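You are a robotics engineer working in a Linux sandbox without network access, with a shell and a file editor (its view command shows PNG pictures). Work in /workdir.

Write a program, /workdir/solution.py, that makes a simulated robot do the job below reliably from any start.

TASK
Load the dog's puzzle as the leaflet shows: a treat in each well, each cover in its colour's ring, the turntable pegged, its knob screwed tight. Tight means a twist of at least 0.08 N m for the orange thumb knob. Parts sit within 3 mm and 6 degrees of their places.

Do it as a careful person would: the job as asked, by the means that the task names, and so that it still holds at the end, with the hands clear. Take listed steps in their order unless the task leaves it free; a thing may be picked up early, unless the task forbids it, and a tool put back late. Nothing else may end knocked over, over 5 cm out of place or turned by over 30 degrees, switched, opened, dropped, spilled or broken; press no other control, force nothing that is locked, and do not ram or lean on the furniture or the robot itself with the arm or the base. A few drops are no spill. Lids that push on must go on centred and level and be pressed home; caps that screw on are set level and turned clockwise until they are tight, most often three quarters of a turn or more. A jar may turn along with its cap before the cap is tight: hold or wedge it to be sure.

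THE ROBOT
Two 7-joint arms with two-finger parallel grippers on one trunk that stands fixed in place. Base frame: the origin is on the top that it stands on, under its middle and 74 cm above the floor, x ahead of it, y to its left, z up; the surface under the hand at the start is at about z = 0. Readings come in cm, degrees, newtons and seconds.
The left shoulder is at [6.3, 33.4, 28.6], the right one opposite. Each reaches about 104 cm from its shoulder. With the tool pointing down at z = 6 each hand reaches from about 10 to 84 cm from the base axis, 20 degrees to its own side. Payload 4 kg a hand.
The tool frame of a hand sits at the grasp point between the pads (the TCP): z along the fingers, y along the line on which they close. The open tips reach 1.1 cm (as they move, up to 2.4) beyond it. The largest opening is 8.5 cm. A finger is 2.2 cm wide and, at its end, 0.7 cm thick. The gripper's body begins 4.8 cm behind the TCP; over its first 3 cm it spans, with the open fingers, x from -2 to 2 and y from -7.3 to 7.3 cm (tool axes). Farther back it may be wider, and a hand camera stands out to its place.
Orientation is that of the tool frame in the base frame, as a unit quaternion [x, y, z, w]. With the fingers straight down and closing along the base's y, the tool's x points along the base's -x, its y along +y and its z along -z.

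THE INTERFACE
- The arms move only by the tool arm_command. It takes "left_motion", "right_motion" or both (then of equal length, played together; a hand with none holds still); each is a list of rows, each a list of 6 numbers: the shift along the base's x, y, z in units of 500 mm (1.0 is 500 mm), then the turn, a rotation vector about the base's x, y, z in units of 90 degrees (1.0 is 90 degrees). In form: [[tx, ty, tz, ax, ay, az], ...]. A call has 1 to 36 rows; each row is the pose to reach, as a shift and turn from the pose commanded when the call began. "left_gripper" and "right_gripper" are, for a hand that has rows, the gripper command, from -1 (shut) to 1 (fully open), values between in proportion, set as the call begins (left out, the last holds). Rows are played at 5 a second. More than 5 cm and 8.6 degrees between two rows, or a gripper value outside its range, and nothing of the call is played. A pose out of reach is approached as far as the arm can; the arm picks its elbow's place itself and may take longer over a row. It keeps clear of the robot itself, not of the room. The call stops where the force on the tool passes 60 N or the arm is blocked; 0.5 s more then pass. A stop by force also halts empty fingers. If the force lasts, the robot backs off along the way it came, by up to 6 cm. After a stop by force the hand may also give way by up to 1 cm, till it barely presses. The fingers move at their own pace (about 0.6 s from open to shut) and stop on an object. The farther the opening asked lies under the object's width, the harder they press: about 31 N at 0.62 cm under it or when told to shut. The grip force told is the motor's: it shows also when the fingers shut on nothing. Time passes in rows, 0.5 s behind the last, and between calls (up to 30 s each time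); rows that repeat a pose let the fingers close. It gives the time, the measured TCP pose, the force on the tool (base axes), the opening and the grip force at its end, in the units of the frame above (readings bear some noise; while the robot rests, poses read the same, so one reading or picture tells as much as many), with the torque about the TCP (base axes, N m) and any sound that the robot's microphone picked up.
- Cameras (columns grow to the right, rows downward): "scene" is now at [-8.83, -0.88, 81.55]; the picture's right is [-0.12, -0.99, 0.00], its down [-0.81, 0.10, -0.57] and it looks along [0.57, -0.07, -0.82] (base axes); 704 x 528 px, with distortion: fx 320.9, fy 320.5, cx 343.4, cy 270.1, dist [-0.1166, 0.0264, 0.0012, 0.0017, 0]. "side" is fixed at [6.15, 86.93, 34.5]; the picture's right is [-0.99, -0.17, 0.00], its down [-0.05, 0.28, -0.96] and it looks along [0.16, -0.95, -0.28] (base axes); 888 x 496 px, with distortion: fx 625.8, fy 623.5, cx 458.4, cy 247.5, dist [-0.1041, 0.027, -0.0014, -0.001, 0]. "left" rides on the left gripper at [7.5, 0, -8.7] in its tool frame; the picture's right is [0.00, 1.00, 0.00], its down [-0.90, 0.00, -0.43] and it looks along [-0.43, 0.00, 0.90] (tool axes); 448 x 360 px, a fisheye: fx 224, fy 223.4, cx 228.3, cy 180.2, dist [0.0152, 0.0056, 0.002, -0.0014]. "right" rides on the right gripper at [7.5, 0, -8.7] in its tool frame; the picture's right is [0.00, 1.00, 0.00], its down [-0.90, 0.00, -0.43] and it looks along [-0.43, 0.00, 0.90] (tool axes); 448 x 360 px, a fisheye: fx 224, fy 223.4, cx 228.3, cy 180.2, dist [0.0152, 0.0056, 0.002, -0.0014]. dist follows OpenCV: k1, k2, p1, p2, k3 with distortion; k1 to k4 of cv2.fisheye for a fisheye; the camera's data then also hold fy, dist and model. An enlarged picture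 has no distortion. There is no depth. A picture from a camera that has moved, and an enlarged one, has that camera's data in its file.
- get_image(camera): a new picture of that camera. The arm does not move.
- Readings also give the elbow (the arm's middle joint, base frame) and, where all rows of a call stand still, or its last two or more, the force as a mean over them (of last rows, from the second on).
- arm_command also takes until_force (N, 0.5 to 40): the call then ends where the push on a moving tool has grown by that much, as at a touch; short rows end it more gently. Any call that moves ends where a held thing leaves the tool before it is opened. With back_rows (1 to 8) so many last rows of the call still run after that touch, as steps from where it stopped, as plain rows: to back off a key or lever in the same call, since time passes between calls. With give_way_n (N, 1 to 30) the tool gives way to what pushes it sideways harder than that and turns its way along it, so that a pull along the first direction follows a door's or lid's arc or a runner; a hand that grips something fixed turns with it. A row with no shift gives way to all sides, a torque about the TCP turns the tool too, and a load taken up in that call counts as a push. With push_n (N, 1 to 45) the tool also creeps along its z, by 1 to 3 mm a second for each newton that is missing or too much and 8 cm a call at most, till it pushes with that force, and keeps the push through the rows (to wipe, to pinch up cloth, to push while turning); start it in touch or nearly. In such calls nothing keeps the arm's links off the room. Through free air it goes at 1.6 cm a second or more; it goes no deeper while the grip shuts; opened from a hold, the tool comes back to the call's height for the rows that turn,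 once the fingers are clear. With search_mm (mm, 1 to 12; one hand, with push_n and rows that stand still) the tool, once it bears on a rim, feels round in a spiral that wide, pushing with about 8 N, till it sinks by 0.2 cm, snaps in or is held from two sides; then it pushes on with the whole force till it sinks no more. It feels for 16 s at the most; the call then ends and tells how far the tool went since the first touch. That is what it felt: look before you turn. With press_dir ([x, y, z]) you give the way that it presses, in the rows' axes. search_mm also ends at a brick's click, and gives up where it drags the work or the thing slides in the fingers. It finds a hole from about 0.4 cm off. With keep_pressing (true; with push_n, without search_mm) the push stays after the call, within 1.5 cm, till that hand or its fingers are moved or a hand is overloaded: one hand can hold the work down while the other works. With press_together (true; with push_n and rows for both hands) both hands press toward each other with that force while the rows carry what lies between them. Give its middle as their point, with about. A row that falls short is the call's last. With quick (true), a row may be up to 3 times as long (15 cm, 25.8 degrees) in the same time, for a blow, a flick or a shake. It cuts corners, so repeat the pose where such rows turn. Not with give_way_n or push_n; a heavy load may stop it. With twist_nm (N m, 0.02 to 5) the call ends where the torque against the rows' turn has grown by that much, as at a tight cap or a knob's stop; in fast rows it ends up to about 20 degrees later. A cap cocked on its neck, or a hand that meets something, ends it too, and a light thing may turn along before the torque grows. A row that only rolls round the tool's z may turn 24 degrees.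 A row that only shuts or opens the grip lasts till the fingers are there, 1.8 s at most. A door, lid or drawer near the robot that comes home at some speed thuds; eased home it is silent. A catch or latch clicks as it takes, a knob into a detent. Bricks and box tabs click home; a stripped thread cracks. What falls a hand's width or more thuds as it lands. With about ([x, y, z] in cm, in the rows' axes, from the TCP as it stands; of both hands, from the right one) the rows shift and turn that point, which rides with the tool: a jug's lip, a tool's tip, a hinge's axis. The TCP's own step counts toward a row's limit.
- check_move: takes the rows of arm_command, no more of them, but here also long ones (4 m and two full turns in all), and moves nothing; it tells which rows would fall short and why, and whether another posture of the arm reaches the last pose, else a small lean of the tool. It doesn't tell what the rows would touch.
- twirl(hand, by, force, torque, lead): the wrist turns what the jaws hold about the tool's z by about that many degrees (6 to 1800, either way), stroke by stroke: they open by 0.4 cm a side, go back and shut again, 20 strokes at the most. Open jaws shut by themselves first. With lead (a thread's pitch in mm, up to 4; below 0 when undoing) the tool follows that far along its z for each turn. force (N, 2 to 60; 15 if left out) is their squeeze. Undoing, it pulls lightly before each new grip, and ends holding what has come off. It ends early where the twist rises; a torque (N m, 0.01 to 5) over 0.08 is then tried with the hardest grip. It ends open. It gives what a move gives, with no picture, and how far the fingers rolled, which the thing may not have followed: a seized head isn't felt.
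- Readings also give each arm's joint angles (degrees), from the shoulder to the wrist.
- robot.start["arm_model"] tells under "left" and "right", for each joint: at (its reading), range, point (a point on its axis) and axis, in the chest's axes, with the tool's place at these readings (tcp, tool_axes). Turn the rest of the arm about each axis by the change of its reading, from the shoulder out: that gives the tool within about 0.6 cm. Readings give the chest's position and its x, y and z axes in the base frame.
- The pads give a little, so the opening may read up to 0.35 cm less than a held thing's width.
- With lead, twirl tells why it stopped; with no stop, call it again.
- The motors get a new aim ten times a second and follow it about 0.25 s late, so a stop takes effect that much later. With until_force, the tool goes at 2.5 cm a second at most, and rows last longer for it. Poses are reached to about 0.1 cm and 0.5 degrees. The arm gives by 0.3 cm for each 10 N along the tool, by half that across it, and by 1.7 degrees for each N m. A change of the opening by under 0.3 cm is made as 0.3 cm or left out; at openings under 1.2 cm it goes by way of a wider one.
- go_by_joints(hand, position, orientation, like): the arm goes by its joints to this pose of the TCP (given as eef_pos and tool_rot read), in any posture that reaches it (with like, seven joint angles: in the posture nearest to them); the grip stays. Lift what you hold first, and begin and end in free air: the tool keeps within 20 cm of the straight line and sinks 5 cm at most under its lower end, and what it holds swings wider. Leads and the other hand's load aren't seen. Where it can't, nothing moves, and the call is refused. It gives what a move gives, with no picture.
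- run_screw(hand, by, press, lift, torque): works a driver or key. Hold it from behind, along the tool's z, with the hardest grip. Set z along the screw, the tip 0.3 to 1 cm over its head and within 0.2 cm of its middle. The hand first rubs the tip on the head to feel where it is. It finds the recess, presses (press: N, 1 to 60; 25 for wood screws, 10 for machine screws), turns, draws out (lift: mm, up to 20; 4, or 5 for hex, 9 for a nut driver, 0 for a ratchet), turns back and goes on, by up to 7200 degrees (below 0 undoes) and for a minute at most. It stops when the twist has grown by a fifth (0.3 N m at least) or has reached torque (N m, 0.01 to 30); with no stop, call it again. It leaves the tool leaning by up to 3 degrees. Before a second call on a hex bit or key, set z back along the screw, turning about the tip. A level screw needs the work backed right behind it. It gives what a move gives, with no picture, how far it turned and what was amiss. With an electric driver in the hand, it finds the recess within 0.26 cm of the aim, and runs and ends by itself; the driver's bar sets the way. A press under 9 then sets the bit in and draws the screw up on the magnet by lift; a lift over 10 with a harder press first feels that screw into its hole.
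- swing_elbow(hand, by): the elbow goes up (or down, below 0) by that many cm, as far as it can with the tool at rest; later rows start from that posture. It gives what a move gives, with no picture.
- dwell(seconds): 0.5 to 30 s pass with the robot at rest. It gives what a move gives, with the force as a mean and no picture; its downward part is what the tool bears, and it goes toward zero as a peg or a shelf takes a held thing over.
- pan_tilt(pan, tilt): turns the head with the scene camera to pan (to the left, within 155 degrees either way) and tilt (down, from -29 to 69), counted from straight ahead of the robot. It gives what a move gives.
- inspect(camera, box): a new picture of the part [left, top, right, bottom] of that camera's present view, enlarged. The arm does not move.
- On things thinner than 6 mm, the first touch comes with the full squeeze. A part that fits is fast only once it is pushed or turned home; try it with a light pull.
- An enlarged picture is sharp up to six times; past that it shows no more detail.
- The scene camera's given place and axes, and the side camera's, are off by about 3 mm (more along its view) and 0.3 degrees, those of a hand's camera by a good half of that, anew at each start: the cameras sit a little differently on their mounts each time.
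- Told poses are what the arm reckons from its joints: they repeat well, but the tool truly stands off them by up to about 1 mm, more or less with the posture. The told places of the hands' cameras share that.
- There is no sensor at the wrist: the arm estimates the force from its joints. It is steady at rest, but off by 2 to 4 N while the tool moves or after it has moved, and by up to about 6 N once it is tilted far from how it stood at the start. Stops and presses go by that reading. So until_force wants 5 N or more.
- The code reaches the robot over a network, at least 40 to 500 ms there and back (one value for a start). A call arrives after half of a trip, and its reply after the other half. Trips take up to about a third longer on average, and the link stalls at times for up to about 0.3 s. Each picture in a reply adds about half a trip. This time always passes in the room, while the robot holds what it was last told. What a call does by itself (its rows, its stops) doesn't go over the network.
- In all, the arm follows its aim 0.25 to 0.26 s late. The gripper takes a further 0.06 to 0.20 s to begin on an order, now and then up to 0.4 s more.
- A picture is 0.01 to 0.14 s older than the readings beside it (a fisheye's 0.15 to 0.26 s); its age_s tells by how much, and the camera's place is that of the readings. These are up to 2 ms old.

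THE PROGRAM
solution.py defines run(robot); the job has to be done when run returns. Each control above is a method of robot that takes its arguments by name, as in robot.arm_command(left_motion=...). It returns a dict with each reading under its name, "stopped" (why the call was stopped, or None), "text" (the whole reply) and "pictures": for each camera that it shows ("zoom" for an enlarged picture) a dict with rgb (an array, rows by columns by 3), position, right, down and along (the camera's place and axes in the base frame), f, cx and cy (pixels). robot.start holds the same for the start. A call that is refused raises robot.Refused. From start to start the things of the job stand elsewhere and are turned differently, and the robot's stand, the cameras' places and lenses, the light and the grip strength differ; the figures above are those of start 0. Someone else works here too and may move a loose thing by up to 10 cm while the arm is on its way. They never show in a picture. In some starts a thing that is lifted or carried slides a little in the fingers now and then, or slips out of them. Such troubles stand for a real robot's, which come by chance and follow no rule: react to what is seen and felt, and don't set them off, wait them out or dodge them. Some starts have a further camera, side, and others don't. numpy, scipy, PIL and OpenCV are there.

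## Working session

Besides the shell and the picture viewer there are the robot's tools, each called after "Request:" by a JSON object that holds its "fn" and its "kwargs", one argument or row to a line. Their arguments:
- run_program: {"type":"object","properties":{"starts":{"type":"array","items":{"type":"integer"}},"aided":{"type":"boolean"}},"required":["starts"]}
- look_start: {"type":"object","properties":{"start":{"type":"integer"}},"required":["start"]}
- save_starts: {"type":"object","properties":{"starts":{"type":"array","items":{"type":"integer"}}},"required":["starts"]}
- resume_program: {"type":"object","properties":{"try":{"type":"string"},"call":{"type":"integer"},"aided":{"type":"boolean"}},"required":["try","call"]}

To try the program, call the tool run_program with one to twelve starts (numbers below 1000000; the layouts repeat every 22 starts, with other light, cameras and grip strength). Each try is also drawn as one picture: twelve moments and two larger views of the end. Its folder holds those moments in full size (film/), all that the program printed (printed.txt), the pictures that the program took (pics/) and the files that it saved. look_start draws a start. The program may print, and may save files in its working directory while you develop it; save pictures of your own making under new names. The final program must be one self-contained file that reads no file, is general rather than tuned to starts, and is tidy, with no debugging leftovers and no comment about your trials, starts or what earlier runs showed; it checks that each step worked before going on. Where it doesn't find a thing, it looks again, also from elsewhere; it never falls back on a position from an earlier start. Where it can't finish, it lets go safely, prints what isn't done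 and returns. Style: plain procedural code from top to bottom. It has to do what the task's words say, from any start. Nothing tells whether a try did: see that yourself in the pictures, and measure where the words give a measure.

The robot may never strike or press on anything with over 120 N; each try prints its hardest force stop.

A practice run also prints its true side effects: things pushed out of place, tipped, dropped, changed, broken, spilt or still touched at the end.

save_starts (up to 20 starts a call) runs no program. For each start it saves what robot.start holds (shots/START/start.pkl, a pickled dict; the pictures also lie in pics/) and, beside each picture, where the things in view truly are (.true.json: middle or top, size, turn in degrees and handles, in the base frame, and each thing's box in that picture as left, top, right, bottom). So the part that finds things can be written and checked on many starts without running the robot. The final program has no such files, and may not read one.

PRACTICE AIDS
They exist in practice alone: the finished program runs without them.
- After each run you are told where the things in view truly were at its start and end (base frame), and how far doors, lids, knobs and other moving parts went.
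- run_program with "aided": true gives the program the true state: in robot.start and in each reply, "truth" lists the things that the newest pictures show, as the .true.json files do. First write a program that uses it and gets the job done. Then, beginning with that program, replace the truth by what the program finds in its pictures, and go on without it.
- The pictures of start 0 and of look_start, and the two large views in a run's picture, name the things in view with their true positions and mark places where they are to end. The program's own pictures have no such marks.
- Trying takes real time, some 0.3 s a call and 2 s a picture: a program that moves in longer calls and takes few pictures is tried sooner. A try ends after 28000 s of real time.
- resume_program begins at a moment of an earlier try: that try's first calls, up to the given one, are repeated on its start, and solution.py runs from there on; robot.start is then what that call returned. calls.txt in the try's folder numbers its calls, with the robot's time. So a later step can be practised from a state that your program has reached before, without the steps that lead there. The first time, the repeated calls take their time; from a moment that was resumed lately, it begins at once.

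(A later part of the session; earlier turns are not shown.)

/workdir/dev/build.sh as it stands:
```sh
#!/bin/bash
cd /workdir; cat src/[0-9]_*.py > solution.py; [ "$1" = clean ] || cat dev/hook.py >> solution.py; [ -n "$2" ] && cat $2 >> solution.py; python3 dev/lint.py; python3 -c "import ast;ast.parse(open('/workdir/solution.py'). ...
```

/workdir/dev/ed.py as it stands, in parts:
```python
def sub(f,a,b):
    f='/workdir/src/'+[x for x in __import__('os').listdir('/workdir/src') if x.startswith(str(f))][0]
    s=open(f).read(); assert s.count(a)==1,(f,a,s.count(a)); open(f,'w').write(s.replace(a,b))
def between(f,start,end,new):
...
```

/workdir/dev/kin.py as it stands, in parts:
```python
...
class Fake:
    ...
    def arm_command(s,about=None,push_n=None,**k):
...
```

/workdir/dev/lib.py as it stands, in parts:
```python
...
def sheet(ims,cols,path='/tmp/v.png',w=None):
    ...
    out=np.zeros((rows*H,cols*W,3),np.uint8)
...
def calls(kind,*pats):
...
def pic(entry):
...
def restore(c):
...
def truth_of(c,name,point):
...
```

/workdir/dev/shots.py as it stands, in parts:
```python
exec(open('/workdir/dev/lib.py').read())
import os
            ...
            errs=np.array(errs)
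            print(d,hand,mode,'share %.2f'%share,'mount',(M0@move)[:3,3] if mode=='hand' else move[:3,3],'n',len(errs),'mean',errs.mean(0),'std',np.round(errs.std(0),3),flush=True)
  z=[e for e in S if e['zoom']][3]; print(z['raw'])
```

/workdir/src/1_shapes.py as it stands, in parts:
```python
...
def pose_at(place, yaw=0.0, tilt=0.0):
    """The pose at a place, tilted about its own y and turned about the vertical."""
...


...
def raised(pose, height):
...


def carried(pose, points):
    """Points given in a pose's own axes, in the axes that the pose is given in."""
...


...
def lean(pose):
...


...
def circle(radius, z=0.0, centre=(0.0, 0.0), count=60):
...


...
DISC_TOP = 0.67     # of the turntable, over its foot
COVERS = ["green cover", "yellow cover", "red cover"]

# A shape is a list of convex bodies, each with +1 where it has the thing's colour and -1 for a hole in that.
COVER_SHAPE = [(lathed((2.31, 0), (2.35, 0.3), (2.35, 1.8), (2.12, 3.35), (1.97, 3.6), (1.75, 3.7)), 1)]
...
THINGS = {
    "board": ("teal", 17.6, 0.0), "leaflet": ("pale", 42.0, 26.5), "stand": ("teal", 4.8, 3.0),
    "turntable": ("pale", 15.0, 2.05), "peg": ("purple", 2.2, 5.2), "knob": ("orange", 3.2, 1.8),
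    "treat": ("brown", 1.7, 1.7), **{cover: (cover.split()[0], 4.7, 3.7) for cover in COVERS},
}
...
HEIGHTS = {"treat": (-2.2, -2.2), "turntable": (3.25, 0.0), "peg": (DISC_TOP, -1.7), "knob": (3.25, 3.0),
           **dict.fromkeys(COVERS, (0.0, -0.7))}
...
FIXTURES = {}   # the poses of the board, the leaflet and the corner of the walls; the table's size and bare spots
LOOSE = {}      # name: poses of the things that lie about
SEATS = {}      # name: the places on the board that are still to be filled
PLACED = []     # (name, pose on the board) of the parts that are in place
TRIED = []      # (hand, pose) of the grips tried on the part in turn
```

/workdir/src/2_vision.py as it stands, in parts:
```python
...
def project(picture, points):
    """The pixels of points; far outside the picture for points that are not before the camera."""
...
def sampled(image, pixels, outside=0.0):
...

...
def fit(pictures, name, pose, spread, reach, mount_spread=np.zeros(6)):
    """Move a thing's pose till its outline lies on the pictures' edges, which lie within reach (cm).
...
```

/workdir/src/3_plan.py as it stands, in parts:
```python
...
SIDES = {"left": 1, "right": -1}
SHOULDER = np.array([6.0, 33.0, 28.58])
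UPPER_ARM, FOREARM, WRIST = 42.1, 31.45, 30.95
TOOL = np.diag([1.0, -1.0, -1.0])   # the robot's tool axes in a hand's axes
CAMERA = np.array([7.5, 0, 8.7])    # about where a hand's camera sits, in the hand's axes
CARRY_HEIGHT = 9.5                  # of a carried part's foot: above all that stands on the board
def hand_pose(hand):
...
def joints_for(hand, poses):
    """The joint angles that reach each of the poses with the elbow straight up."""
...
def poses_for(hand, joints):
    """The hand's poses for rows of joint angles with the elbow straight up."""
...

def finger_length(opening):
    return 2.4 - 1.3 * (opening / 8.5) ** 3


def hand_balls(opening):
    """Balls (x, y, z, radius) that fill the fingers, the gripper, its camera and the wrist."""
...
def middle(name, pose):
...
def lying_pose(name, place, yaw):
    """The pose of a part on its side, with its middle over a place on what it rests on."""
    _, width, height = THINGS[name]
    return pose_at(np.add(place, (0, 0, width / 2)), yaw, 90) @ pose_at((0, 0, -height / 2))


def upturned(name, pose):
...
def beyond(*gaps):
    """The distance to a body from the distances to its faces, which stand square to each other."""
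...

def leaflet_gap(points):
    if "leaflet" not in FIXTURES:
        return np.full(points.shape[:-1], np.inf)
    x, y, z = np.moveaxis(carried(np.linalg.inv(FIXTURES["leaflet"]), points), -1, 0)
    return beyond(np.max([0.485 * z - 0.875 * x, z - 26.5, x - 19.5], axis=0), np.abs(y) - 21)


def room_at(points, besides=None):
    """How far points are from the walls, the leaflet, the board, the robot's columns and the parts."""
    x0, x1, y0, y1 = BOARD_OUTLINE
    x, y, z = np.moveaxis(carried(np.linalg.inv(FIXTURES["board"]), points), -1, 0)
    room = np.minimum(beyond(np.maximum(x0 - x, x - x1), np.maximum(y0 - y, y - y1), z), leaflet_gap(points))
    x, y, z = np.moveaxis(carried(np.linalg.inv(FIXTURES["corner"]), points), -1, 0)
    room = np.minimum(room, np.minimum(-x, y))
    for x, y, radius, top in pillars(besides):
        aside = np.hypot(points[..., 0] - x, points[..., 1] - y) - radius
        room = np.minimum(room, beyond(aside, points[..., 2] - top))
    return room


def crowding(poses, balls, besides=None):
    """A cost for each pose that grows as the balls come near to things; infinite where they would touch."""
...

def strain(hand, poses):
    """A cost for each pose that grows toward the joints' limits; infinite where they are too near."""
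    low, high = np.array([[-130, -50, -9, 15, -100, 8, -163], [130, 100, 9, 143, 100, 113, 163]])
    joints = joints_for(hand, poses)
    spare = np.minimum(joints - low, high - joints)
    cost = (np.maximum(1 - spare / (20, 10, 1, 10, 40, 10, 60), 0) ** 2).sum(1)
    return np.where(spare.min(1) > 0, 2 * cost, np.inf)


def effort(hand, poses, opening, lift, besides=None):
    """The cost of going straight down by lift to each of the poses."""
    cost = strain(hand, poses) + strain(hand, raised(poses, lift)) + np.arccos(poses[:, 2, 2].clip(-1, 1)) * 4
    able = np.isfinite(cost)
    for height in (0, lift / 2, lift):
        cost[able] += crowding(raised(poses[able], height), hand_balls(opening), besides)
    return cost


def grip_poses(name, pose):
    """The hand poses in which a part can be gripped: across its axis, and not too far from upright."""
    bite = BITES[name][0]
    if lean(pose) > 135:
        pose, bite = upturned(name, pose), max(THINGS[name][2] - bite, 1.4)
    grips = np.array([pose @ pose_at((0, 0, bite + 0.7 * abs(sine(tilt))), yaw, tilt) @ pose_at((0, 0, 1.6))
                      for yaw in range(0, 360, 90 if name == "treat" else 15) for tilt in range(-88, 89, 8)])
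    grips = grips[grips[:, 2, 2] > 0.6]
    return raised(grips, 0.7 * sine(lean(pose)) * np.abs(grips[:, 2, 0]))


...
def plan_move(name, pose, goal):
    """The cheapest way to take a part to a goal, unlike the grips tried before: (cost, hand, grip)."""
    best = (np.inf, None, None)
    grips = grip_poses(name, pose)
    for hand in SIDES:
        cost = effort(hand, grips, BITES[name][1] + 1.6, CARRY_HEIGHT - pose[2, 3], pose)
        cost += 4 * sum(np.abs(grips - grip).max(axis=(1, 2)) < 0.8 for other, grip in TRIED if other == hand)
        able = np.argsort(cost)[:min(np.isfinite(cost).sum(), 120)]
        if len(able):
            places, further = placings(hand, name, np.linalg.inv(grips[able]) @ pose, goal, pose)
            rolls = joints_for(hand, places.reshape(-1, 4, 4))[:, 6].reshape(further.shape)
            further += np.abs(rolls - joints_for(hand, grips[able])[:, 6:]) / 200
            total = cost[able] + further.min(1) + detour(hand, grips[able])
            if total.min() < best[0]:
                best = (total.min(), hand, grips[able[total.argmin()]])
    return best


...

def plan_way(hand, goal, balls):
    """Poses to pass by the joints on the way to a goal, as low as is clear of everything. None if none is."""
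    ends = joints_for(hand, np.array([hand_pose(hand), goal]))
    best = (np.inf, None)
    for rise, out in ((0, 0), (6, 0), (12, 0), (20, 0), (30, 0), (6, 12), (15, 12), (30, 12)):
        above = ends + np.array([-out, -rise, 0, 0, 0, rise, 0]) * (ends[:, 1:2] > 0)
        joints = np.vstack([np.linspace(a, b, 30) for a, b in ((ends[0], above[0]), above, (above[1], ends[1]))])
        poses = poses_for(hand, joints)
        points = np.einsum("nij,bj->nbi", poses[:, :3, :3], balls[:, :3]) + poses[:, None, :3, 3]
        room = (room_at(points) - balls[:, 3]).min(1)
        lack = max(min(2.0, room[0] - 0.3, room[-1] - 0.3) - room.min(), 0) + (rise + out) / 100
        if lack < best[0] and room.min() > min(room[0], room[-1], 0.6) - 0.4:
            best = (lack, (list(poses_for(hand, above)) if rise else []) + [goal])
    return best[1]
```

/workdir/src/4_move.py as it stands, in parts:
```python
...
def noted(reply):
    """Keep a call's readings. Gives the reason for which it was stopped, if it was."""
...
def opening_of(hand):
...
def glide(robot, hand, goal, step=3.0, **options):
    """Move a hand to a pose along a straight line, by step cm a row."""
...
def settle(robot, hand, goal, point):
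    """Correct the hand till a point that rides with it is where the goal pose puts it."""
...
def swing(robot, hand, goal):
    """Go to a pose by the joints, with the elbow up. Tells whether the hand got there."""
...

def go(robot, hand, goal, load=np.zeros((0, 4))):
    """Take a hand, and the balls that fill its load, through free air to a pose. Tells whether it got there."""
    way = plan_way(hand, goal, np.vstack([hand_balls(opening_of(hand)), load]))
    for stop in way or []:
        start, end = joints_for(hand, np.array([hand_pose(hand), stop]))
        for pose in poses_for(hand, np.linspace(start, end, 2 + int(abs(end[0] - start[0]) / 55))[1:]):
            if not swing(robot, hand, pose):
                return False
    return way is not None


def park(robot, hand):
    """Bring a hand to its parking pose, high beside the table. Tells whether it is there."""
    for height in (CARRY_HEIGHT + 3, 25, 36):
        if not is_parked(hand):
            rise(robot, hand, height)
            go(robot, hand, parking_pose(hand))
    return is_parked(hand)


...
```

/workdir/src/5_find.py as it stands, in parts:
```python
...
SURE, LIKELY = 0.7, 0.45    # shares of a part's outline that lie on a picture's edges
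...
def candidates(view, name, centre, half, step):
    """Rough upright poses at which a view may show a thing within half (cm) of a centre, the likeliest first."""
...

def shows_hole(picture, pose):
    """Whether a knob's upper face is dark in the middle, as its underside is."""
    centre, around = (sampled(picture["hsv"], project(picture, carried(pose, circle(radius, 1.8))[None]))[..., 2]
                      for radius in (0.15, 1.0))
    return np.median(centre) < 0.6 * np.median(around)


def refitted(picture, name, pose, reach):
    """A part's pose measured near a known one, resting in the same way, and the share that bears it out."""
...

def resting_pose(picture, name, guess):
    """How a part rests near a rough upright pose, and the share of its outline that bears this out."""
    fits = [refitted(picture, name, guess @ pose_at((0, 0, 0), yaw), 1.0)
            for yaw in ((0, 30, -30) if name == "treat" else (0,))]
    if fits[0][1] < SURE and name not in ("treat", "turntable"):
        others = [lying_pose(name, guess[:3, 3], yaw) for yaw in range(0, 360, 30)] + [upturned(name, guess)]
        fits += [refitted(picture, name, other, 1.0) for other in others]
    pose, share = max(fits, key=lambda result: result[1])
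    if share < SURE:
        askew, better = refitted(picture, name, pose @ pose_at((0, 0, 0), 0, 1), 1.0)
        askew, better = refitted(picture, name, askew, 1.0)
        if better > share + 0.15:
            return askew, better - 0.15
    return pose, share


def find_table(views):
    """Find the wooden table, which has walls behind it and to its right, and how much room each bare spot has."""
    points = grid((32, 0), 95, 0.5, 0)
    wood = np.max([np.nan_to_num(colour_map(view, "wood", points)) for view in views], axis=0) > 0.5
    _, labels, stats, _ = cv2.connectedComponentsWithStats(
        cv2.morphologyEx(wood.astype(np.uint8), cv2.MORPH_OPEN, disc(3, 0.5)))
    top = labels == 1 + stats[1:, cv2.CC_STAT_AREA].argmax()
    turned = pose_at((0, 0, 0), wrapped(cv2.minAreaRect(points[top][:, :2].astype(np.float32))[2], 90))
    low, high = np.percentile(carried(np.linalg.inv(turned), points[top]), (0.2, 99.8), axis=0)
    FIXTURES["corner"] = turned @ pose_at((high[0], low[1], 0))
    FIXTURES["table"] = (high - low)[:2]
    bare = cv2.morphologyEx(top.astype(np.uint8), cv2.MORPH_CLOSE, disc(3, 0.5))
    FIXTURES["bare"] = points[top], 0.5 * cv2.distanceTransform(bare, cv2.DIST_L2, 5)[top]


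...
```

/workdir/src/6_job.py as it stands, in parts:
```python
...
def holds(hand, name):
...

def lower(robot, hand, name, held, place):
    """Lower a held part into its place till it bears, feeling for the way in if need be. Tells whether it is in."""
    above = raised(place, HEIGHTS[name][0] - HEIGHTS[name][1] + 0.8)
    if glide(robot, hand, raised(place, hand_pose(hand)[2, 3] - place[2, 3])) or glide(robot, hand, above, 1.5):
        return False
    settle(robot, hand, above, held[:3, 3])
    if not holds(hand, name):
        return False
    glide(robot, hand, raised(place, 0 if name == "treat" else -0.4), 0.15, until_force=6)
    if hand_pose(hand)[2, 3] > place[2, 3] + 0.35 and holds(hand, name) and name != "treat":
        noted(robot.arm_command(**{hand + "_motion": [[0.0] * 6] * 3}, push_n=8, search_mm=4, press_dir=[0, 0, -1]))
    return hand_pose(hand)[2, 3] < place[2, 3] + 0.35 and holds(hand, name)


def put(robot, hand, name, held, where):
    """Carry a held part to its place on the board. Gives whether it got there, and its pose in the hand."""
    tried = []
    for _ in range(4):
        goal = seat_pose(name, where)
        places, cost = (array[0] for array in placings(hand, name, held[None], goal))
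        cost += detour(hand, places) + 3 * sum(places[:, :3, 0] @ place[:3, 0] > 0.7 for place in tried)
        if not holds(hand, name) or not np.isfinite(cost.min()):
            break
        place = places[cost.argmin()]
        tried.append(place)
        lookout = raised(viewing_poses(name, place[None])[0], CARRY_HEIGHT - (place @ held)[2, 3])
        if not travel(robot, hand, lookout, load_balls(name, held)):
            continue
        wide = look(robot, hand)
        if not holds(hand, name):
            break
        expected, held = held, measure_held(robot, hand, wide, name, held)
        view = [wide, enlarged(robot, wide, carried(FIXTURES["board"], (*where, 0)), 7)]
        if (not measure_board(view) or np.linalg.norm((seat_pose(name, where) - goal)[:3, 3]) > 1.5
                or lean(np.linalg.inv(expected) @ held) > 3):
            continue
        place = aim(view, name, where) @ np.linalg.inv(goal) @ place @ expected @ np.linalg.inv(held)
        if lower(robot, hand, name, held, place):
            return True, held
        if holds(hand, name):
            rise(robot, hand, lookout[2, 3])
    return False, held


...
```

```bash
cd /workdir && cat dev/ed.py && cat > /tmp/e.py <<'E'
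exec(open('/workdir/dev/ed.py').read())
# elbows
sub(3,'''def finger_length(opening):''','''def elbow_room(hand, joints):
    """How far the elbow is from the walls, for rows of joint angles."""
    upper = Rotation.from_euler("ZY", joints[:, :2] * (-SIDES[hand], 1), degrees=True)
    return wall_gap(SHOULDER * (1, SIDES[hand], 1) + upper.apply((0, 0, UPPER_ARM))) - ELBOW_RADIUS


def finger_length(opening):''')
sub(3,'UPPER_ARM, FOREARM, WRIST = 42.1, 31.45, 30.95\n','UPPER_ARM, FOREARM, WRIST = 42.1, 31.45, 30.95\nELBOW_RADIUS = 6.5\n')
sub(3,'''def leaflet_gap(points):''','''def wall_gap(points):
    x, y, _ = np.moveaxis(carried(np.linalg.inv(FIXTURES["corner"]), points), -1, 0)
    return np.minimum(-x, y)


def leaflet_gap(points):''')
sub(3,'''    room = np.minimum(beyond(np.maximum(x0 - x, x - x1), np.maximum(y0 - y, y - y1), z), leaflet_gap(points))
    x, y, z = np.moveaxis(carried(np.linalg.inv(FIXTURES["corner"]), points), -1, 0)
    room = np.minimum(room, np.minimum(-x, y))
''','''    board = beyond(np.maximum(x0 - x, x - x1), np.maximum(y0 - y, y - y1), z)
    room = np.min([board, leaflet_gap(points), wall_gap(points)], axis=0)
''')
between(3,'def strain(hand, poses):','def grip_poses(','''def strain(hand, poses):
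    """A cost for each pose that grows toward the joints' limits and the elbow's; infinite where they are too near."""
    low, high = np.array([[-100, -50, -9, 15, -100, 8, -163], [100, 100, 9, 143, 100, 113, 163]])
    joints = joints_for(hand, poses)
    spare = np.c_[np.minimum(joints - low, high - joints), elbow_room(hand, joints)]
    cost = (np.maximum(1 - spare / (15, 10, 1, 10, 40, 10, 60, 3), 0) ** 2).sum(1)
    return np.where(spare.min(1) > 0, 2 * cost, np.inf)


def effort(hand, poses, opening, lift, besides=None):
    """The cost of going straight down by lift to each of the poses; higher where the like was tried in vain."""
    cost = strain(hand, poses) + strain(hand, raised(poses, lift)) + np.arccos(poses[:, 2, 2].clip(-1, 1)) * 4
    for gap in (np.abs(poses - tried) for other, tried in TRIED if other == hand):
        cost += 6 * ((gap[:, :3, :3].max(axis=(1, 2)) < 0.4) & (gap[:, :2, 3].max(1) < 2))
    able = np.isfinite(cost)
    for height in (0, lift / 2, lift):
        cost[able] += crowding(raised(poses[able], height), hand_balls(opening), besides)
    return cost


''')
sub(3,'''        cost += 4 * sum(np.abs(grips - grip).max(axis=(1, 2)) < 0.8 for other, grip in TRIED if other == hand)
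''','')
sub(3,'"""The cheapest way to take a part to a goal, unlike the grips tried before: (cost, hand, grip)."""','"""The cheapest way to take a part to a goal: (cost, hand, grip)."""')
between(3,'def plan_way(hand, goal, balls):',None,'''def plan_ways(hand, goal, balls):
    """Lists of poses to pass by the joints on the way to a goal that are clear of everything, the lowest first."""
    ends = joints_for(hand, np.array([hand_pose(hand), goal]))
    ways = []
    for rise, out in ((0, 0), (6, 0), (12, 0), (20, 0), (30, 0), (6, 12), (15, 12), (30, 12)):
        above = ends + np.array([-out, -rise, 0, 0, 0, rise, 0]) * (ends[:, 1:2] > 0)
        joints = np.vstack([np.linspace(a, b, 30) for a, b in ((ends[0], above[0]), above, (above[1], ends[1]))])
        poses = poses_for(hand, joints)
        points = np.einsum("nij,bj->nbi", poses[:, :3, :3], balls[:, :3]) + poses[:, None, :3, 3]
        room = (np.minimum(room_at(points), points[..., 2]) - balls[:, 3]).min(1)
        room = np.minimum(room, elbow_room(hand, joints))
        lack = max(min(2.0, room[0] - 0.3, room[-1] - 0.3) - room.min(), 0) + (rise + out) / 100
        if room.min() > min(room[0], room[-1], 0.6) - 0.4:
            ways.append((lack, (list(poses_for(hand, above)) if rise else []) + [goal]))
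    return [way for _, way in sorted(ways, key=lambda entry: entry[0])]
''') if False else None
s=open('/workdir/src/3_plan.py').read()
s=s[:s.index('def plan_way(hand, goal, balls):')]+'''def plan_way(hand, goal, balls, least):
    """Poses to pass by the joints on the way to a goal, clear of everything; None if there are none.

    The upper arm rises on the way by as little as will do, but by least degrees or more.
    """
    ends = joints_for(hand, np.array([hand_pose(hand), goal]))
    best = (np.inf, None)
    for rise, out in ((0, 0), (6, 0), (12, 0), (20, 0), (30, 0), (6, 12), (15, 12), (30, 12)):
        above = ends + np.array([-out, -rise, 0, 0, 0, rise, 0]) * (ends[:, 1:2] > 0)
        joints = np.vstack([np.linspace(a, b, 30) for a, b in ((ends[0], above[0]), above, (above[1], ends[1]))])
        poses = poses_for(hand, joints)
        points = np.einsum("nij,bj->nbi", poses[:, :3, :3], balls[:, :3]) + poses[:, None, :3, 3]
        room = (np.minimum(room_at(points), points[..., 2]) - balls[:, 3]).min(1)
        room = np.minimum(room, elbow_room(hand, joints))
        lack = max(min(2.0, room[0] - 0.3, room[-1] - 0.3) - room.min(), 0) + (rise + out) / 100
        if rise >= least and lack < best[0] and room.min() > min(room[0], room[-1], 0.6) - 0.4:
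            best = (lack, (list(poses_for(hand, above)) if rise else []) + [goal])
    return best[1]
'''
open('/workdir/src/3_plan.py','w').write(s)
between(4,'def go(robot, hand, goal','def park(robot, hand):','''def follow(robot, hand, way):
    """Pass poses by the joints, in legs that stay near the straight line. Tells whether the hand got to the last."""
    for stop in way:
        start, end = joints_for(hand, np.array([hand_pose(hand), stop]))
        for pose in poses_for(hand, np.linspace(start, end, 2 + int(abs(end[0] - start[0]) / 55))[1:]):
            if not swing(robot, hand, pose):
                return False
    return True


def go(robot, hand, goal, load=np.zeros((0, 4))):
    """Take a hand, and the balls that fill its load, through free air to a pose. Tells whether it got there."""
    for least in (0, 12, 30):
        way = plan_way(hand, goal, np.vstack([hand_balls(opening_of(hand)), load]), least)
        if way is not None and follow(robot, hand, way):
            return True
    TRIED.append((hand, goal))
    return False


''')
sub(1,"TRIED = []      # (hand, pose) of the grips tried on the part in turn","TRIED = []      # (hand, pose) of the grips tried, and the moves that failed, for the part in turn")
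between(6,'def lower(robot, hand, name, held, place):','def put(robot','''def lower(robot, hand, name, held, place):
    """Lower a held part into its place till it bears, feeling for the way in if it is caught at the mouth.

    Tells whether it is in.
    """
    depth = HEIGHTS[name][0] - HEIGHTS[name][1]
    above = raised(place, depth + 0.8)
    if glide(robot, hand, raised(place, hand_pose(hand)[2, 3] - place[2, 3])) or glide(robot, hand, above, 1.5):
        return False
    settle(robot, hand, above, held[:3, 3])
    for past in (0.0 if name == "treat" else 0.4, 0.0):     # the hand springs back from the first touch
        if holds(hand, name) and hand_pose(hand)[2, 3] > place[2, 3] + 0.2:
            glide(robot, hand, raised(place, -past), 0.15, until_force=6)
    if holds(hand, name) and hand_pose(hand)[2, 3] > place[2, 3] + max(depth / 2, 0.4) and name != "treat":
        noted(robot.arm_command(**{hand + "_motion": [[0.0] * 6] * 3}, push_n=8, search_mm=4, press_dir=[0, 0, -1]))
    return holds(hand, name) and hand_pose(hand)[2, 3] < place[2, 3] + 0.4


''')
sub(3,'''    """The pose of a part on its side, with its middle over a place on what it rests on."""
    _, width, height = THINGS[name]
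    return pose_at(np.add(place, (0, 0, width / 2)), yaw, 90) @ pose_at((0, 0, -height / 2))''','''    """The pose of a part on its side, with its middle over a place on what it rests on. A cover lies on its taper."""
    _, width, height = THINGS[name]
    tilt = 103 if name in COVERS else 90
    return pose_at(np.add(place, (0, 0, width / 2)), yaw, tilt) @ pose_at((0, 0, -height / 2))''')
between(5,'def resting_pose(picture, name, guess):','def find_table(','''def resting_pose(picture, name, guess):
    """How a part rests near a rough upright pose, and the share of its outline that bears this out."""
    fits = [refitted(picture, name, guess @ pose_at((0, 0, 0), yaw), 1.0)
            for yaw in ((0, 30, -30) if name == "treat" else (0,))]
    if fits[0][1] < SURE and name not in ("treat", "turntable"):
        others = [lying_pose(name, guess[:3, 3], yaw) for yaw in range(0, 360, 30)] + [upturned(name, guess)]
        fits += [refitted(picture, name, other, 1.0) for other in others]
    best, share = max(fits, key=lambda result: result[1])
    for pose in (fits[0][0], best) if share < SURE else ():     # it may rest askew on something
        askew, _ = refitted(picture, name, pose @ pose_at((0, 0, 0), 0, 1), 1.0)
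        askew, better = refitted(picture, name, askew, 1.0)
        fits.append((askew, better - 0.15))
    return max(fits, key=lambda result: result[1])


''')
E
python3 /tmp/e.py && dev/build.sh clean && cat > /tmp/a.py <<'E'
exec(open('/workdir/dev/lib.py').read())
import time
# all sights/surveys of covers that were not upright on table
for c in calls('survey','014_start11','014_start0','014_start21','014_start17'):
    T=[t for t in c['truth'] or [] if 'cover' in t['name'] and (t['tilt']>5 or 2.2<t['centre'][2]<4)]
    for t in T:
        name=t['name'].replace('puzzle ','')
        restore(c); SEATS.update(c['state']['SEATS'])
        for e in c['pics']:
            if e[0]['f']<800: continue
            p=pic(e); u=project(p,np.array(t['centre'])); h,w=p['rgb'].shape[:2]
            if abs(u[0]-w/2)<w/5 and abs(u[1]-h/2)<h/5:
                g=candidates([p],name,t['centre'],6,.2)
                if not g: print('nocand'); continue
                t0=time.time(); pose,share=resting_pose(p,name,g[0])
                print(c['run'][-7:],c['n'],name,'f %.0f'%p['f'],'share %.2f'%share,'err',middle(name,pose)-t['centre'],'lean %.0f true %d'%(lean(pose),t['tilt']),'z',t['centre'][2],'%.1fs'%(time.time()-t0))
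E
python3 /tmp/a.py
```

```text
def sub(f,a,b):
    f='/workdir/src/'+[x for x in __import__('os').listdir('/workdir/src') if x.startswith(str(f))][0]
    s=open(f).read(); assert s.count(a)==1,(f,a,s.count(a)); open(f,'w').write(s.replace(a,b))
def between(f,start,end,new):
    f='/workdir/src/'+[x for x in __import__('os').listdir('/workdir/src') if x.startswith(str(f))][0]
    s=open(f).read(); i=s.index(start); j=s.index(end,i) if end else len(s); open(f,'w').write(s[:i]+new+s[j:])
unused set()
long []
1397 solution.py
_start0 700 yellow cover f 2273 share 0.99 err [ 0.96  0.66 -1.05] lean 0 true 0 z 2.9 0.0s
_start0 728 yellow cover f 2273 share 0.95 err [ 0.96  0.66 -1.05] lean 0 true 0 z 2.9 0.0s
_start0 758 yellow cover f 2273 share 0.98 err [ 0.96  0.66 -1.05] lean 0 true 0 z 2.9 0.0s
_start0 758 yellow cover f 1357 share 1.00 err [ 0.09 -0.13 -1.05] lean 0 true 0 z 2.9 0.0s
_start0 788 yellow cover f 2273 share 0.96 err [ 0.96  0.66 -1.05] lean 0 true 0 z 2.9 0.0s
_start0 788 yellow cover f 1357 share 0.99 err [-0.02 -0.08 -1.05] lean 0 true 0 z 2.9 0.0s
start11 649 green cover f 3069 share 0.75 err [ 0.69 -0.13 -1.05] lean 179 true 180 z 1.9 1.4s
start11 683 green cover f 3033 share 0.94 err [ 0.25 -0.04 -0.71] lean 103 true 103 z 2.3 1.1s
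start11 683 green cover f 854 share 0.30 err [-0.1  -0.41 -0.28] lean 89 true 103 z 2.3 1.1s
start11 683 green cover f 1085 share 0.93 err [-0.38  0.44 -0.54] lean 102 true 103 z 2.3 1.0s
start11 702 green cover f 3033 share 0.93 err [ 0.25 -0.04 -0.71] lean 103 true 103 z 2.3 1.0s
start11 702 green cover f 854 share 0.35 err [-0.13 -0.27 -0.21] lean 84 true 103 z 2.3 1.1s
start11 702 green cover f 1085 share 0.91 err [-0.47  0.41 -0.44] lean 102 true 103 z 2.3 0.9s
start11 731 green cover f 3033 share 0.94 err [ 0.26 -0.04 -0.73] lean 103 true 103 z 2.3 1.0s
start11 731 green cover f 854 share 0.33 err [ 0.24 -0.24  0.12] lean 88 true 103 z 2.3 1.0s
start11 731 green cover f 1082 share 0.90 err [-0.41  0.5  -0.48] lean 102 true 103 z 2.3 1.0s
start11 755 green cover f 3033 share 0.93 err [ 0.23 -0.03 -0.64] lean 103 true 103 z 2.3 1.1s
start11 755 green cover f 858 share 0.30 err [-0.09 -0.21 -0.51] lean 107 true 103 z 2.3 1.1s
start11 755 green cover f 1082 share 0.88 err [-0.44  0.53 -0.56] lean 102 true 103 z 2.3 1.0s
start17 880 green cover f 2540 share 0.73 err [ 0.06  0.05 -1.13] lean 179 true 180 z 1.9 1.4s
start17 916 green cover f 2517 share 0.64 err [-0.27  0.22 -0.39] lean 105 true 101 z 2.3 1.3s
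start17 916 green cover f 1352 share 0.94 err [-0.07 -0.05 -0.71] lean 101 true 101 z 2.3 1.0s
start17 991 yellow cover f 2547 share 0.83 err [-0.17  0.05 -0.69] lean 102 true 101 z 2.3 1.2s
start17 991 yellow cover f 1261 share 1.00 err [-0.1  -0.18 -0.43] lean 101 true 101 z 2.3 1.0s
start17 1026 yellow cover f 2550 share 0.95 err [-0.36 -0.01 -0.38] lean 101 true 101 z 2.3 1.1s
start17 1026 yellow cover f 1269 share 1.00 err [-0.06 -0.13 -0.24] lean 101 true 101 z 2.3 0.8s
start17 1065 yellow cover f 2547 share 0.94 err [-0.41 -0.06 -0.41] lean 101 true 101 z 2.3 1.1s
start17 1065 yellow cover f 1279 share 1.00 err [-0.2  -0.13 -0.32] lean 101 true 101 z 2.3 0.9s
start17 1129 red cover f 2560 share 1.00 err [-0.39 -0.08 -0.48] lean 101 true 101 z 2.3 0.9s
start21 905 green cover f 2763 share 0.88 err [ 1.28 -0.3  -0.7 ] lean 89 true 180 z 1.9 1.3s
start21 927 green cover f 2763 share 0.93 err [ 1.17 -0.24 -0.56] lean 89 true 180 z 1.9 2.2s
start21 969 green cover f 2879 share 1.00 err [ 1.05  0.06 -0.6 ] lean 103 true 103 z 2.3 1.1s
start21 1052 yellow cover f 2856 share 0.96 err [ 0.88 -0.01 -0.27] lean 111 true 10 z 5.4 1.1s
start21 1052 yellow cover f 870 share 0.95 err [ 0.    0.02 -0.08] lean 108 true 10 z 5.4 1.1s
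```

```bash
cd /workdir && cat > /tmp/a.py <<'E'
exec(open('/workdir/dev/lib.py').read())
ims=[]
for kind in('survey','sight'):
  for c in calls(kind,'014_start21'):
    if c['n'] in (905,1052,1057,1061,911):
        t=[t for t in c['truth'] if ('green' if c['n']<1000 else 'yellow') in t['name']]
        if not t: continue
        t=t[0]; print(c['n'],t)
        for e in c['pics']:
            if e[0]['f']<400 and kind=='survey': continue
            p=pic(e); u=project(p,np.array(t['centre'])); h,w=p['rgb'].shape[:2]
            if abs(u[0]-w/2)<w/5 and abs(u[1]-h/2)<h/5 or c['n']==911:
                ims.append(p['rgb'])
sheet(ims,4,w=350)
E
python3 /tmp/a.py
```

```text
905 {'name': 'green puzzle cover', 'centre': [51.4, -29.6, 1.9], 'size': [4.7, 4.7, 3.7], 'yaw': 170.0, 'tilt': 180, 'foot_top_z': [0.0, 3.7]}
1052 {'name': 'yellow puzzle cover', 'centre': [31.5, -17.4, 5.4], 'size': [4.7, 4.7, 3.7], 'yaw': 170.0, 'tilt': 10, 'foot_top_z': [3.0, 7.8]}
911 {'name': 'green puzzle cover', 'centre': [51.4, -29.6, 1.9], 'size': [4.7, 4.7, 3.7], 'yaw': 170.0, 'tilt': 180, 'foot_top_z': [0.0, 3.7]}
1057 {'name': 'yellow puzzle cover', 'centre': [31.5, -17.4, 5.4], 'size': [4.7, 4.7, 3.7], 'yaw': 170.0, 'tilt': 10, 'foot_top_z': [3.0, 7.8]}
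1061 {'name': 'yellow puzzle cover', 'centre': [31.5, -17.4, 5.4], 'size': [4.7, 4.7, 3.7], 'yaw': 170.0, 'tilt': 10, 'foot_top_z': [3.0, 7.8]}
```

View /tmp/v.png

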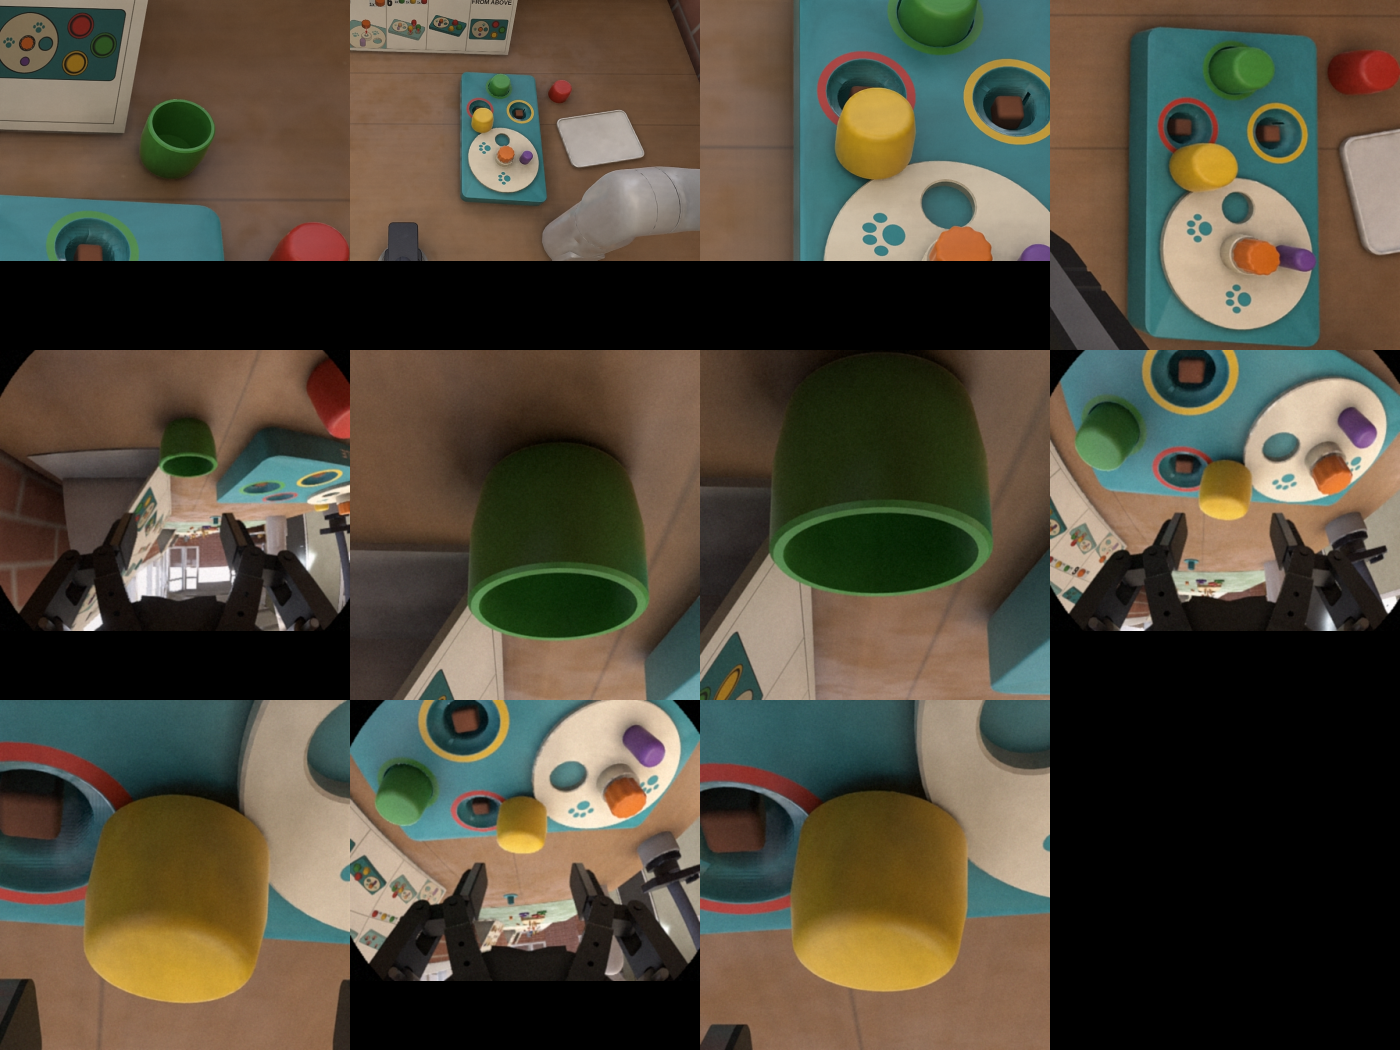

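```bash
cd /workdir && cat > /tmp/e.py <<'E'
exec(open('/workdir/dev/ed.py').read())
sub(3,'''    tilt = 103 if name in COVERS else 90
    return pose_at(np.add(place, (0, 0, width / 2)), yaw, tilt) @''','''    tilt = COVER_LYING if name in COVERS else 90
    return pose_at(np.add(place, (0, 0, width / 2)), yaw, tilt) @''')
sub(3,' A cover lies on its taper."""','"""')
sub(1,'COVERS = ["green cover", "yellow cover", "red cover"]\n','COVERS = ["green cover", "yellow cover", "red cover"]\nCOVER_LYING = 102   # the lean of a cover that lies on its tapered side\n')
between(5,'def shows_hole(picture, pose):','def resting_pose(','''def darkness(picture, pose, inner, outer):
    """How much darker a part's foot is at an inner radius than at an outer one; over 0.25 where it is hollow."""
    centre, around = (sampled(picture["hsv"], project(picture, carried(pose, circle(radius))[None]))[..., 2]
                      for radius in (inner, outer))
    return np.median(1 - centre / (around + 1e-6))


def refitted(picture, name, pose, reach):
    """A part's pose measured near a known one, resting in the same way, and the share that bears it out.

    An outline can't tell a part's ends apart, but the hollow in a knob's or a cover's foot does.
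    """
    askew = np.abs(lean(pose) - np.array([0, 90, COVER_LYING, 180])).min() > 0.01
    turns = name in ("treat", "turntable") or 45 < lean(pose) < 135
    pose, share, _ = fit([picture], name, pose, [1, 1, askew, 8 * askew, 8 * askew, 20 * turns], reach)
    if name == "knob" and not turns and share > LIKELY:
        inverted = pose if lean(pose) > 90 else upturned(name, pose)
        pose = inverted if darkness(picture, inverted, 0.15, 1.0) > 0.4 else upturned(name, inverted)
    sight_line = pose[:3, 3] - picture["pose"][:3, 3]
    if name in COVERS and sight_line @ pose[:3, 2] > 0.3 * np.linalg.norm(sight_line):
        share *= 1.2 if darkness(picture, pose, 1.7, 2.2) > 0.25 else 0.6
    return pose, share


''')
E
python3 /tmp/e.py && cat > /tmp/a.py <<'E'
exec(open('/workdir/dev/lib.py').read())
import time
D=[]; _d=darkness
def darkness(p,pose,a,b):
    r=_d(p,pose,a,b); D.append((pose,r)); return r
for kind in('survey','sight'):
 seen=set()
 for c in calls(kind,'014*'):
    T=[t for t in c['truth'] or [] if 'cover' in t['name'] and (t['tilt']>5 or 2.2<t['centre'][2]<4)]
    for t in T:
        name=t['name'].replace('puzzle ','')
        if kind=='sight' and c['args'][1]!=name: continue
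        restore(c); SEATS.update(c['state']['SEATS'])
        for e in c['pics']:
            if e[0]['f']<(800 if kind=='survey' else 250): continue
            key=(c['run'],tuple(t['centre']),round(e[0]['f']/30))
            if key in seen: continue
            p=pic(e); u=project(p,np.array(t['centre'])); h,w=p['rgb'].shape[:2]
            if abs(u[0]-w/2)<w/5 and abs(u[1]-h/2)<h/5:
                seen.add(key)
                g=candidates([p],name,t['centre'],6,.2)
                if not g: print(c['run'][-7:],c['n'],'nocand'); continue
                D.clear(); pose,share=resting_pose(p,name,g[0])
                print(c['run'][-7:],c['n'],kind,name[:3],'f %.0f'%p['f'],'share %.2f'%share,'err',middle(name,pose)-t['centre'],'lean %.0f true %d'%(lean(pose),t['tilt']),'z',t['centre'][2],'dark own',[round(float(r),2) for q,r in D if q is pose],'max %.2f'%max([r for q,r in D if q is not pose],default=0))
E
python3 /tmp/a.py
```

```text
_start0 700 survey yel f 2273 share 0.99 err [ 0.96  0.66 -1.05] lean 0 true 0 z 2.9 dark own [] max 0.00
_start0 758 survey yel f 1357 share 1.00 err [ 0.09 -0.13 -1.05] lean 0 true 0 z 2.9 dark own [] max 0.00
start11 649 survey gre f 3069 share 0.76 err [ 0.12 -0.08 -0.05] lean 180 true 180 z 1.9 dark own [0.6] max -0.02
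start11 683 survey gre f 3033 share 0.84 err [0.05 0.08 0.05] lean 102 true 103 z 2.3 dark own [] max -0.01
start11 683 survey gre f 854 share 0.32 err [ 0.05 -0.31  0.05] lean 102 true 103 z 2.3 dark own [] max 0.07
start11 683 survey gre f 1085 share 1.05 err [-0.19  0.27  0.05] lean 102 true 103 z 2.3 dark own [0.46] max 0.46
start11 755 survey gre f 858 share 0.22 err [-0.14 -0.38 -0.67] lean 18 true 103 z 2.3 dark own [] max 0.06
start16 801 survey red f 2827 share 1.02 err [-0.02  0.63 -0.05] lean 180 true 180 z 1.9 dark own [0.52] max -0.19
start16 843 survey red f 2842 share 0.90 err [0.01 0.67 0.05] lean 102 true 103 z 2.3 dark own [] max -0.03
start16 843 survey red f 1052 share 1.17 err [-0.04 -0.08  0.05] lean 102 true 103 z 2.3 dark own [0.41] max 0.41
start17 880 survey gre f 2540 share 0.80 err [-0.63 -0.14 -0.05] lean 180 true 180 z 1.9 dark own [0.59] max 0.01
start17 916 survey gre f 2517 share 0.89 err [-0.57 -0.09  0.05] lean 102 true 101 z 2.3 dark own [] max 0.05
start17 916 survey gre f 1352 share 0.83 err [-0.09  0.04  0.05] lean 102 true 101 z 2.3 dark own [] max -0.13
start17 991 survey yel f 2547 share 0.68 err [-0.64 -0.1   0.05] lean 102 true 101 z 2.3 dark own [] max 0.01
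start17 991 survey yel f 1261 share 1.00 err [-0.08 -0.06  0.05] lean 102 true 101 z 2.3 dark own [] max -0.15
start17 1026 survey yel f 2550 share 0.88 err [-0.61 -0.08  0.05] lean 102 true 101 z 2.3 dark own [] max -0.09
start17 1026 survey yel f 1269 share 0.99 err [-0.05 -0.06  0.05] lean 102 true 101 z 2.3 dark own [] max -0.08
start17 1065 survey yel f 2547 share 0.84 err [-0.67 -0.14  0.05] lean 102 true 101 z 2.3 dark own [] max -0.06
start17 1065 survey yel f 1279 share 0.99 err [-0.2  -0.04  0.05] lean 102 true 101 z 2.3 dark own [] max -0.11
start17 1129 survey red f 2560 share 0.84 err [-0.71 -0.07  0.05] lean 102 true 101 z 2.3 dark own [] max -0.08
_start2 739 survey red f 2338 share 0.73 err [-0.39  0.39 -0.05] lean 180 true 180 z 1.9 dark own [0.57] max -0.10
_start2 739 survey red f 893 share 1.07 err [ 0.11 -0.22 -0.05] lean 180 true 180 z 1.9 dark own [0.44] max -0.05
_start2 769 survey red f 2332 share 0.75 err [-0.49  0.43  0.05] lean 102 true 101 z 2.3 dark own [] max -0.02
_start2 769 survey red f 942 share 1.16 err [ 0.12 -0.18  0.05] lean 102 true 101 z 2.3 dark own [0.42] max 0.42
start21 905 survey gre f 2763 share 1.00 err [ 0.74 -0.05 -0.05] lean 180 true 180 z 1.9 dark own [0.59] max -0.07
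start21 969 survey gre f 2879 share 0.75 err [0.65 0.06 0.05] lean 102 true 103 z 2.3 dark own [] max -0.13
start21 1052 survey yel f 2856 share 0.83 err [ 0.76  0.04 -0.11] lean 10 true 10 z 5.4 dark own [] max -0.07
start21 1052 survey yel f 870 share 0.83 err [-0.03 -0.54 -0.89] lean 9 true 10 z 5.4 dark own [] max -0.03
_start0 706 sight yel f 1082 share 0.85 err [ 0.05 -0.03 -0.  ] lean 0 true 0 z 2.9 dark own [] max -0.03
_start0 706 sight yel f 1117 share 0.85 err [ 0.04 -0.03  0.01] lean 0 true 0 z 2.9 dark own [] max -0.01
_start0 713 sight yel f 688 share 0.85 err [-0.04  0.05 -0.02] lean 1 true 0 z 2.9 dark own [] max 0.05
_start0 713 sight yel f 954 share 0.33 err [-0.6   0.43 -0.26] lean 79 true 0 z 2.9 dark own [] max 0.05
_start0 771 sight yel f 890 share 0.85 err [0.11 0.01 0.01] lean 1 true 0 z 2.9 dark own [] max 0.03
start11 654 sight gre f 827 share 1.13 err [-0.09 -0.02 -0.05] lean 180 true 180 z 1.9 dark own [0.69] max 0.05
start11 658 sight gre f 750 share 1.14 err [-0.08 -0.02 -0.05] lean 180 true 180 z 1.9 dark own [0.69] max 0.05
start11 709 sight gre f 723 share 0.91 err [0.09 0.02 0.05] lean 102 true 103 z 2.3 dark own [] max 0.03
start11 709 sight gre f 836 share 0.96 err [0.09 0.03 0.05] lean 102 true 103 z 2.3 dark own [] max 0.03
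start16 806 sight red f 670 share 1.04 err [ 0.03  0.08 -0.05] lean 180 true 180 z 1.9 dark own [0.58] max 0.02
start16 848 sight red f 977 share 0.94 err [ 0.1  -0.06  0.05] lean 102 true 103 z 2.3 dark own [] max -0.08
start16 857 sight red f 848 share 0.95 err [ 0.07 -0.06  0.05] lean 102 true 103 z 2.3 dark own [] max -0.07
start16 857 sight red f 869 share 0.93 err [ 0.08 -0.07  0.05] lean 102 true 103 z 2.3 dark own [] max -0.08
start17 886 sight gre f 741 share 1.17 err [ 0.01  0.   -0.05] lean 180 true 180 z 1.9 dark own [0.63] max 0.11
start17 886 sight gre f 796 share 1.20 err [ 0.    0.01 -0.05] lean 180 true 180 z 1.9 dark own [0.63] max 0.10
start17 890 sight gre f 685 share 1.07 err [ 0.01 -0.02 -0.05] lean 180 true 180 z 1.9 dark own [0.64] max 0.16
start17 921 sight gre f 983 share 0.91 err [ 0.02 -0.02  0.05] lean 102 true 101 z 2.3 dark own [] max 0.02
start17 926 sight gre f 845 share 0.85 err [0.02 0.01 0.05] lean 102 true 101 z 2.3 dark own [] max 0.03
start17 996 sight yel f 1089 share 0.96 err [-0.04 -0.06  0.05] lean 102 true 101 z 2.3 dark own [] max -0.01
start17 1000 sight yel f 811 share 0.89 err [-0.06 -0.08  0.05] lean 102 true 101 z 2.3 dark own [] max 0.00
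start17 1031 sight yel f 1127 share 1.04 err [ 0.02 -0.    0.05] lean 102 true 101 z 2.3 dark own [0.3] max 0.31
start17 1039 sight yel f 845 share 0.46 err [ 0.02 -0.01  0.05] lean 102 true 101 z 2.3 dark own [0.15] max 0.16
start17 1071 sight yel f 794 share 1.00 err [-0.06 -0.01  0.05] lean 102 true 101 z 2.3 dark own [] max -0.04
start17 1075 sight yel f 743 share 0.88 err [-0.06  0.    0.05] lean 102 true 101 z 2.3 dark own [] max -0.03
start17 1135 sight red f 990 share 0.73 err [ 0.   -0.03 -0.11] lean 101 true 101 z 2.3 dark own [] max -0.11
start17 1141 sight red f 849 share 0.73 err [ 0.05 -0.05  0.05] lean 102 true 101 z 2.3 dark own [] max 0.03
start17 1141 sight red f 878 share 0.77 err [ 0.06 -0.04  0.05] lean 102 true 101 z 2.3 dark own [] max 0.03
_start2 744 sight red f 772 share 1.20 err [-0.06  0.05 -0.05] lean 180 true 180 z 1.9 dark own [0.58] max 0.02
_start2 748 sight red f 731 share 1.11 err [-0.05  0.03 -0.05] lean 180 true 180 z 1.9 dark own [0.6] max 0.02
_start2 774 sight red f 973 share 0.87 err [ 0.08 -0.03  0.05] lean 102 true 101 z 2.3 dark own [] max -0.06
_start2 778 sight red f 835 share 0.87 err [ 0.1  -0.01  0.05] lean 102 true 101 z 2.3 dark own [] max -0.06
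start21 911 sight gre f 684 share 0.34 err [ 0.31  2.64 -0.71] lean 13 true 180 z 1.9 dark own [] max 0.14
start21 911 sight gre f 843 share 0.21 err [-0.18  2.95  0.45] lean 102 true 180 z 1.9 dark own [] max 0.10
start21 933 sight gre f 906 share 1.11 err [-0.07  0.01 -0.05] lean 180 true 180 z 1.9 dark own [0.55] max 0.00
start21 937 sight gre f 802 share 1.08 err [-0.08 -0.01 -0.05] lean 180 true 180 z 1.9 dark own [0.54] max 0.00
start21 976 sight gre f 971 share 0.96 err [-0.12 -0.01  0.05] lean 102 true 103 z 2.3 dark own [] max -0.06
start21 976 sight gre f 909 share 0.98 err [-0.11 -0.01  0.05] lean 102 true 103 z 2.3 dark own [] max -0.06
start21 984 sight gre f 839 share 0.74 err [-0.1  -0.02  0.05] lean 102 true 103 z 2.3 dark own [] max -0.02
start21 1057 sight yel f 770 share 0.81 err [-0.01  0.06  0.07] lean 10 true 10 z 5.4 dark own [] max 0.06
```

```bash
cd /workdir && cat > /tmp/e.py <<'E'
exec(open('/workdir/dev/ed.py').read())
sub(5,'sight_line @ pose[:3, 2] > 0.3 *','sight_line @ pose[:3, 2] > 0.45 *')
sub(5,'1.7, 2.2) > 0.25 else 0.6','1.7, 2.2) > 0.2 else 0.6')
sub(5,'''at an outer one; over 0.25 where it is hollow."""''','''at an outer one, as a share of the brightness."""''')
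E
python3 /tmp/e.py; cat > /tmp/a.py <<'E'
exec(open('/workdir/dev/lib.py').read())
R=[]
for c in calls('sight','014*'):
    name=c['args'][1]; restore(c); known=LOOSE[name][0]; p=pic(c['pics'][1]); t=truth_of(c,name,middle(name,known))
    if t is None: continue
    row=[]
    for reach in (.6,1.0):
        pose,share=refitted(p,name,known,reach); row+=[share,np.linalg.norm((middle(name,pose)-t['centre'])[:2])]
    R.append(row)
    if (row[0]>SURE)!=(row[2]>SURE) or max(row[1]*(row[0]>SURE),row[3]*(row[2]>SURE))>.25: print(c['run'][-7:],c['n'],name,np.array(row),'known off %.1f'%np.linalg.norm((middle(name,known)-t['centre'])[:2]),'tilt',t['tilt'])
R=np.array(R); print(len(R),(R[:,0]>SURE).sum(),(R[:,2]>SURE).sum())
E
python3 /tmp/a.py
```

```text
start17 105 treat [0.46 0.18 0.91 0.02] known off 0.9 tilt 0
start17 151 treat [0.4  0.26 0.96 0.05] known off 0.8 tilt 0
start17 796 knob [0.71 0.07 0.7  0.06] known off 0.6 tilt 0
start17 886 green cover [0.72 0.36 1.08 0.05] known off 0.1 tilt 180
start21 504 peg [0.59 0.6  0.96 0.13] known off 0.9 tilt 91
start21 548 peg [0.48 0.45 0.97 0.1 ] known off 0.8 tilt 91
start21 595 peg [0.49 0.53 0.96 0.06] known off 0.9 tilt 91
start21 911 green cover [0.07 0.72 0.76 0.12] known off 0.7 tilt 180
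start21 976 green cover [0.65 0.1  0.75 0.17] known off 1.2 tilt 103
start21 1057 yellow cover [0.77 0.43 0.7  0.43] known off 0.3 tilt 10
start21 1061 yellow cover [0.74 0.55 0.7  0.45] known off 0.4 tilt 10
356 323 329
```

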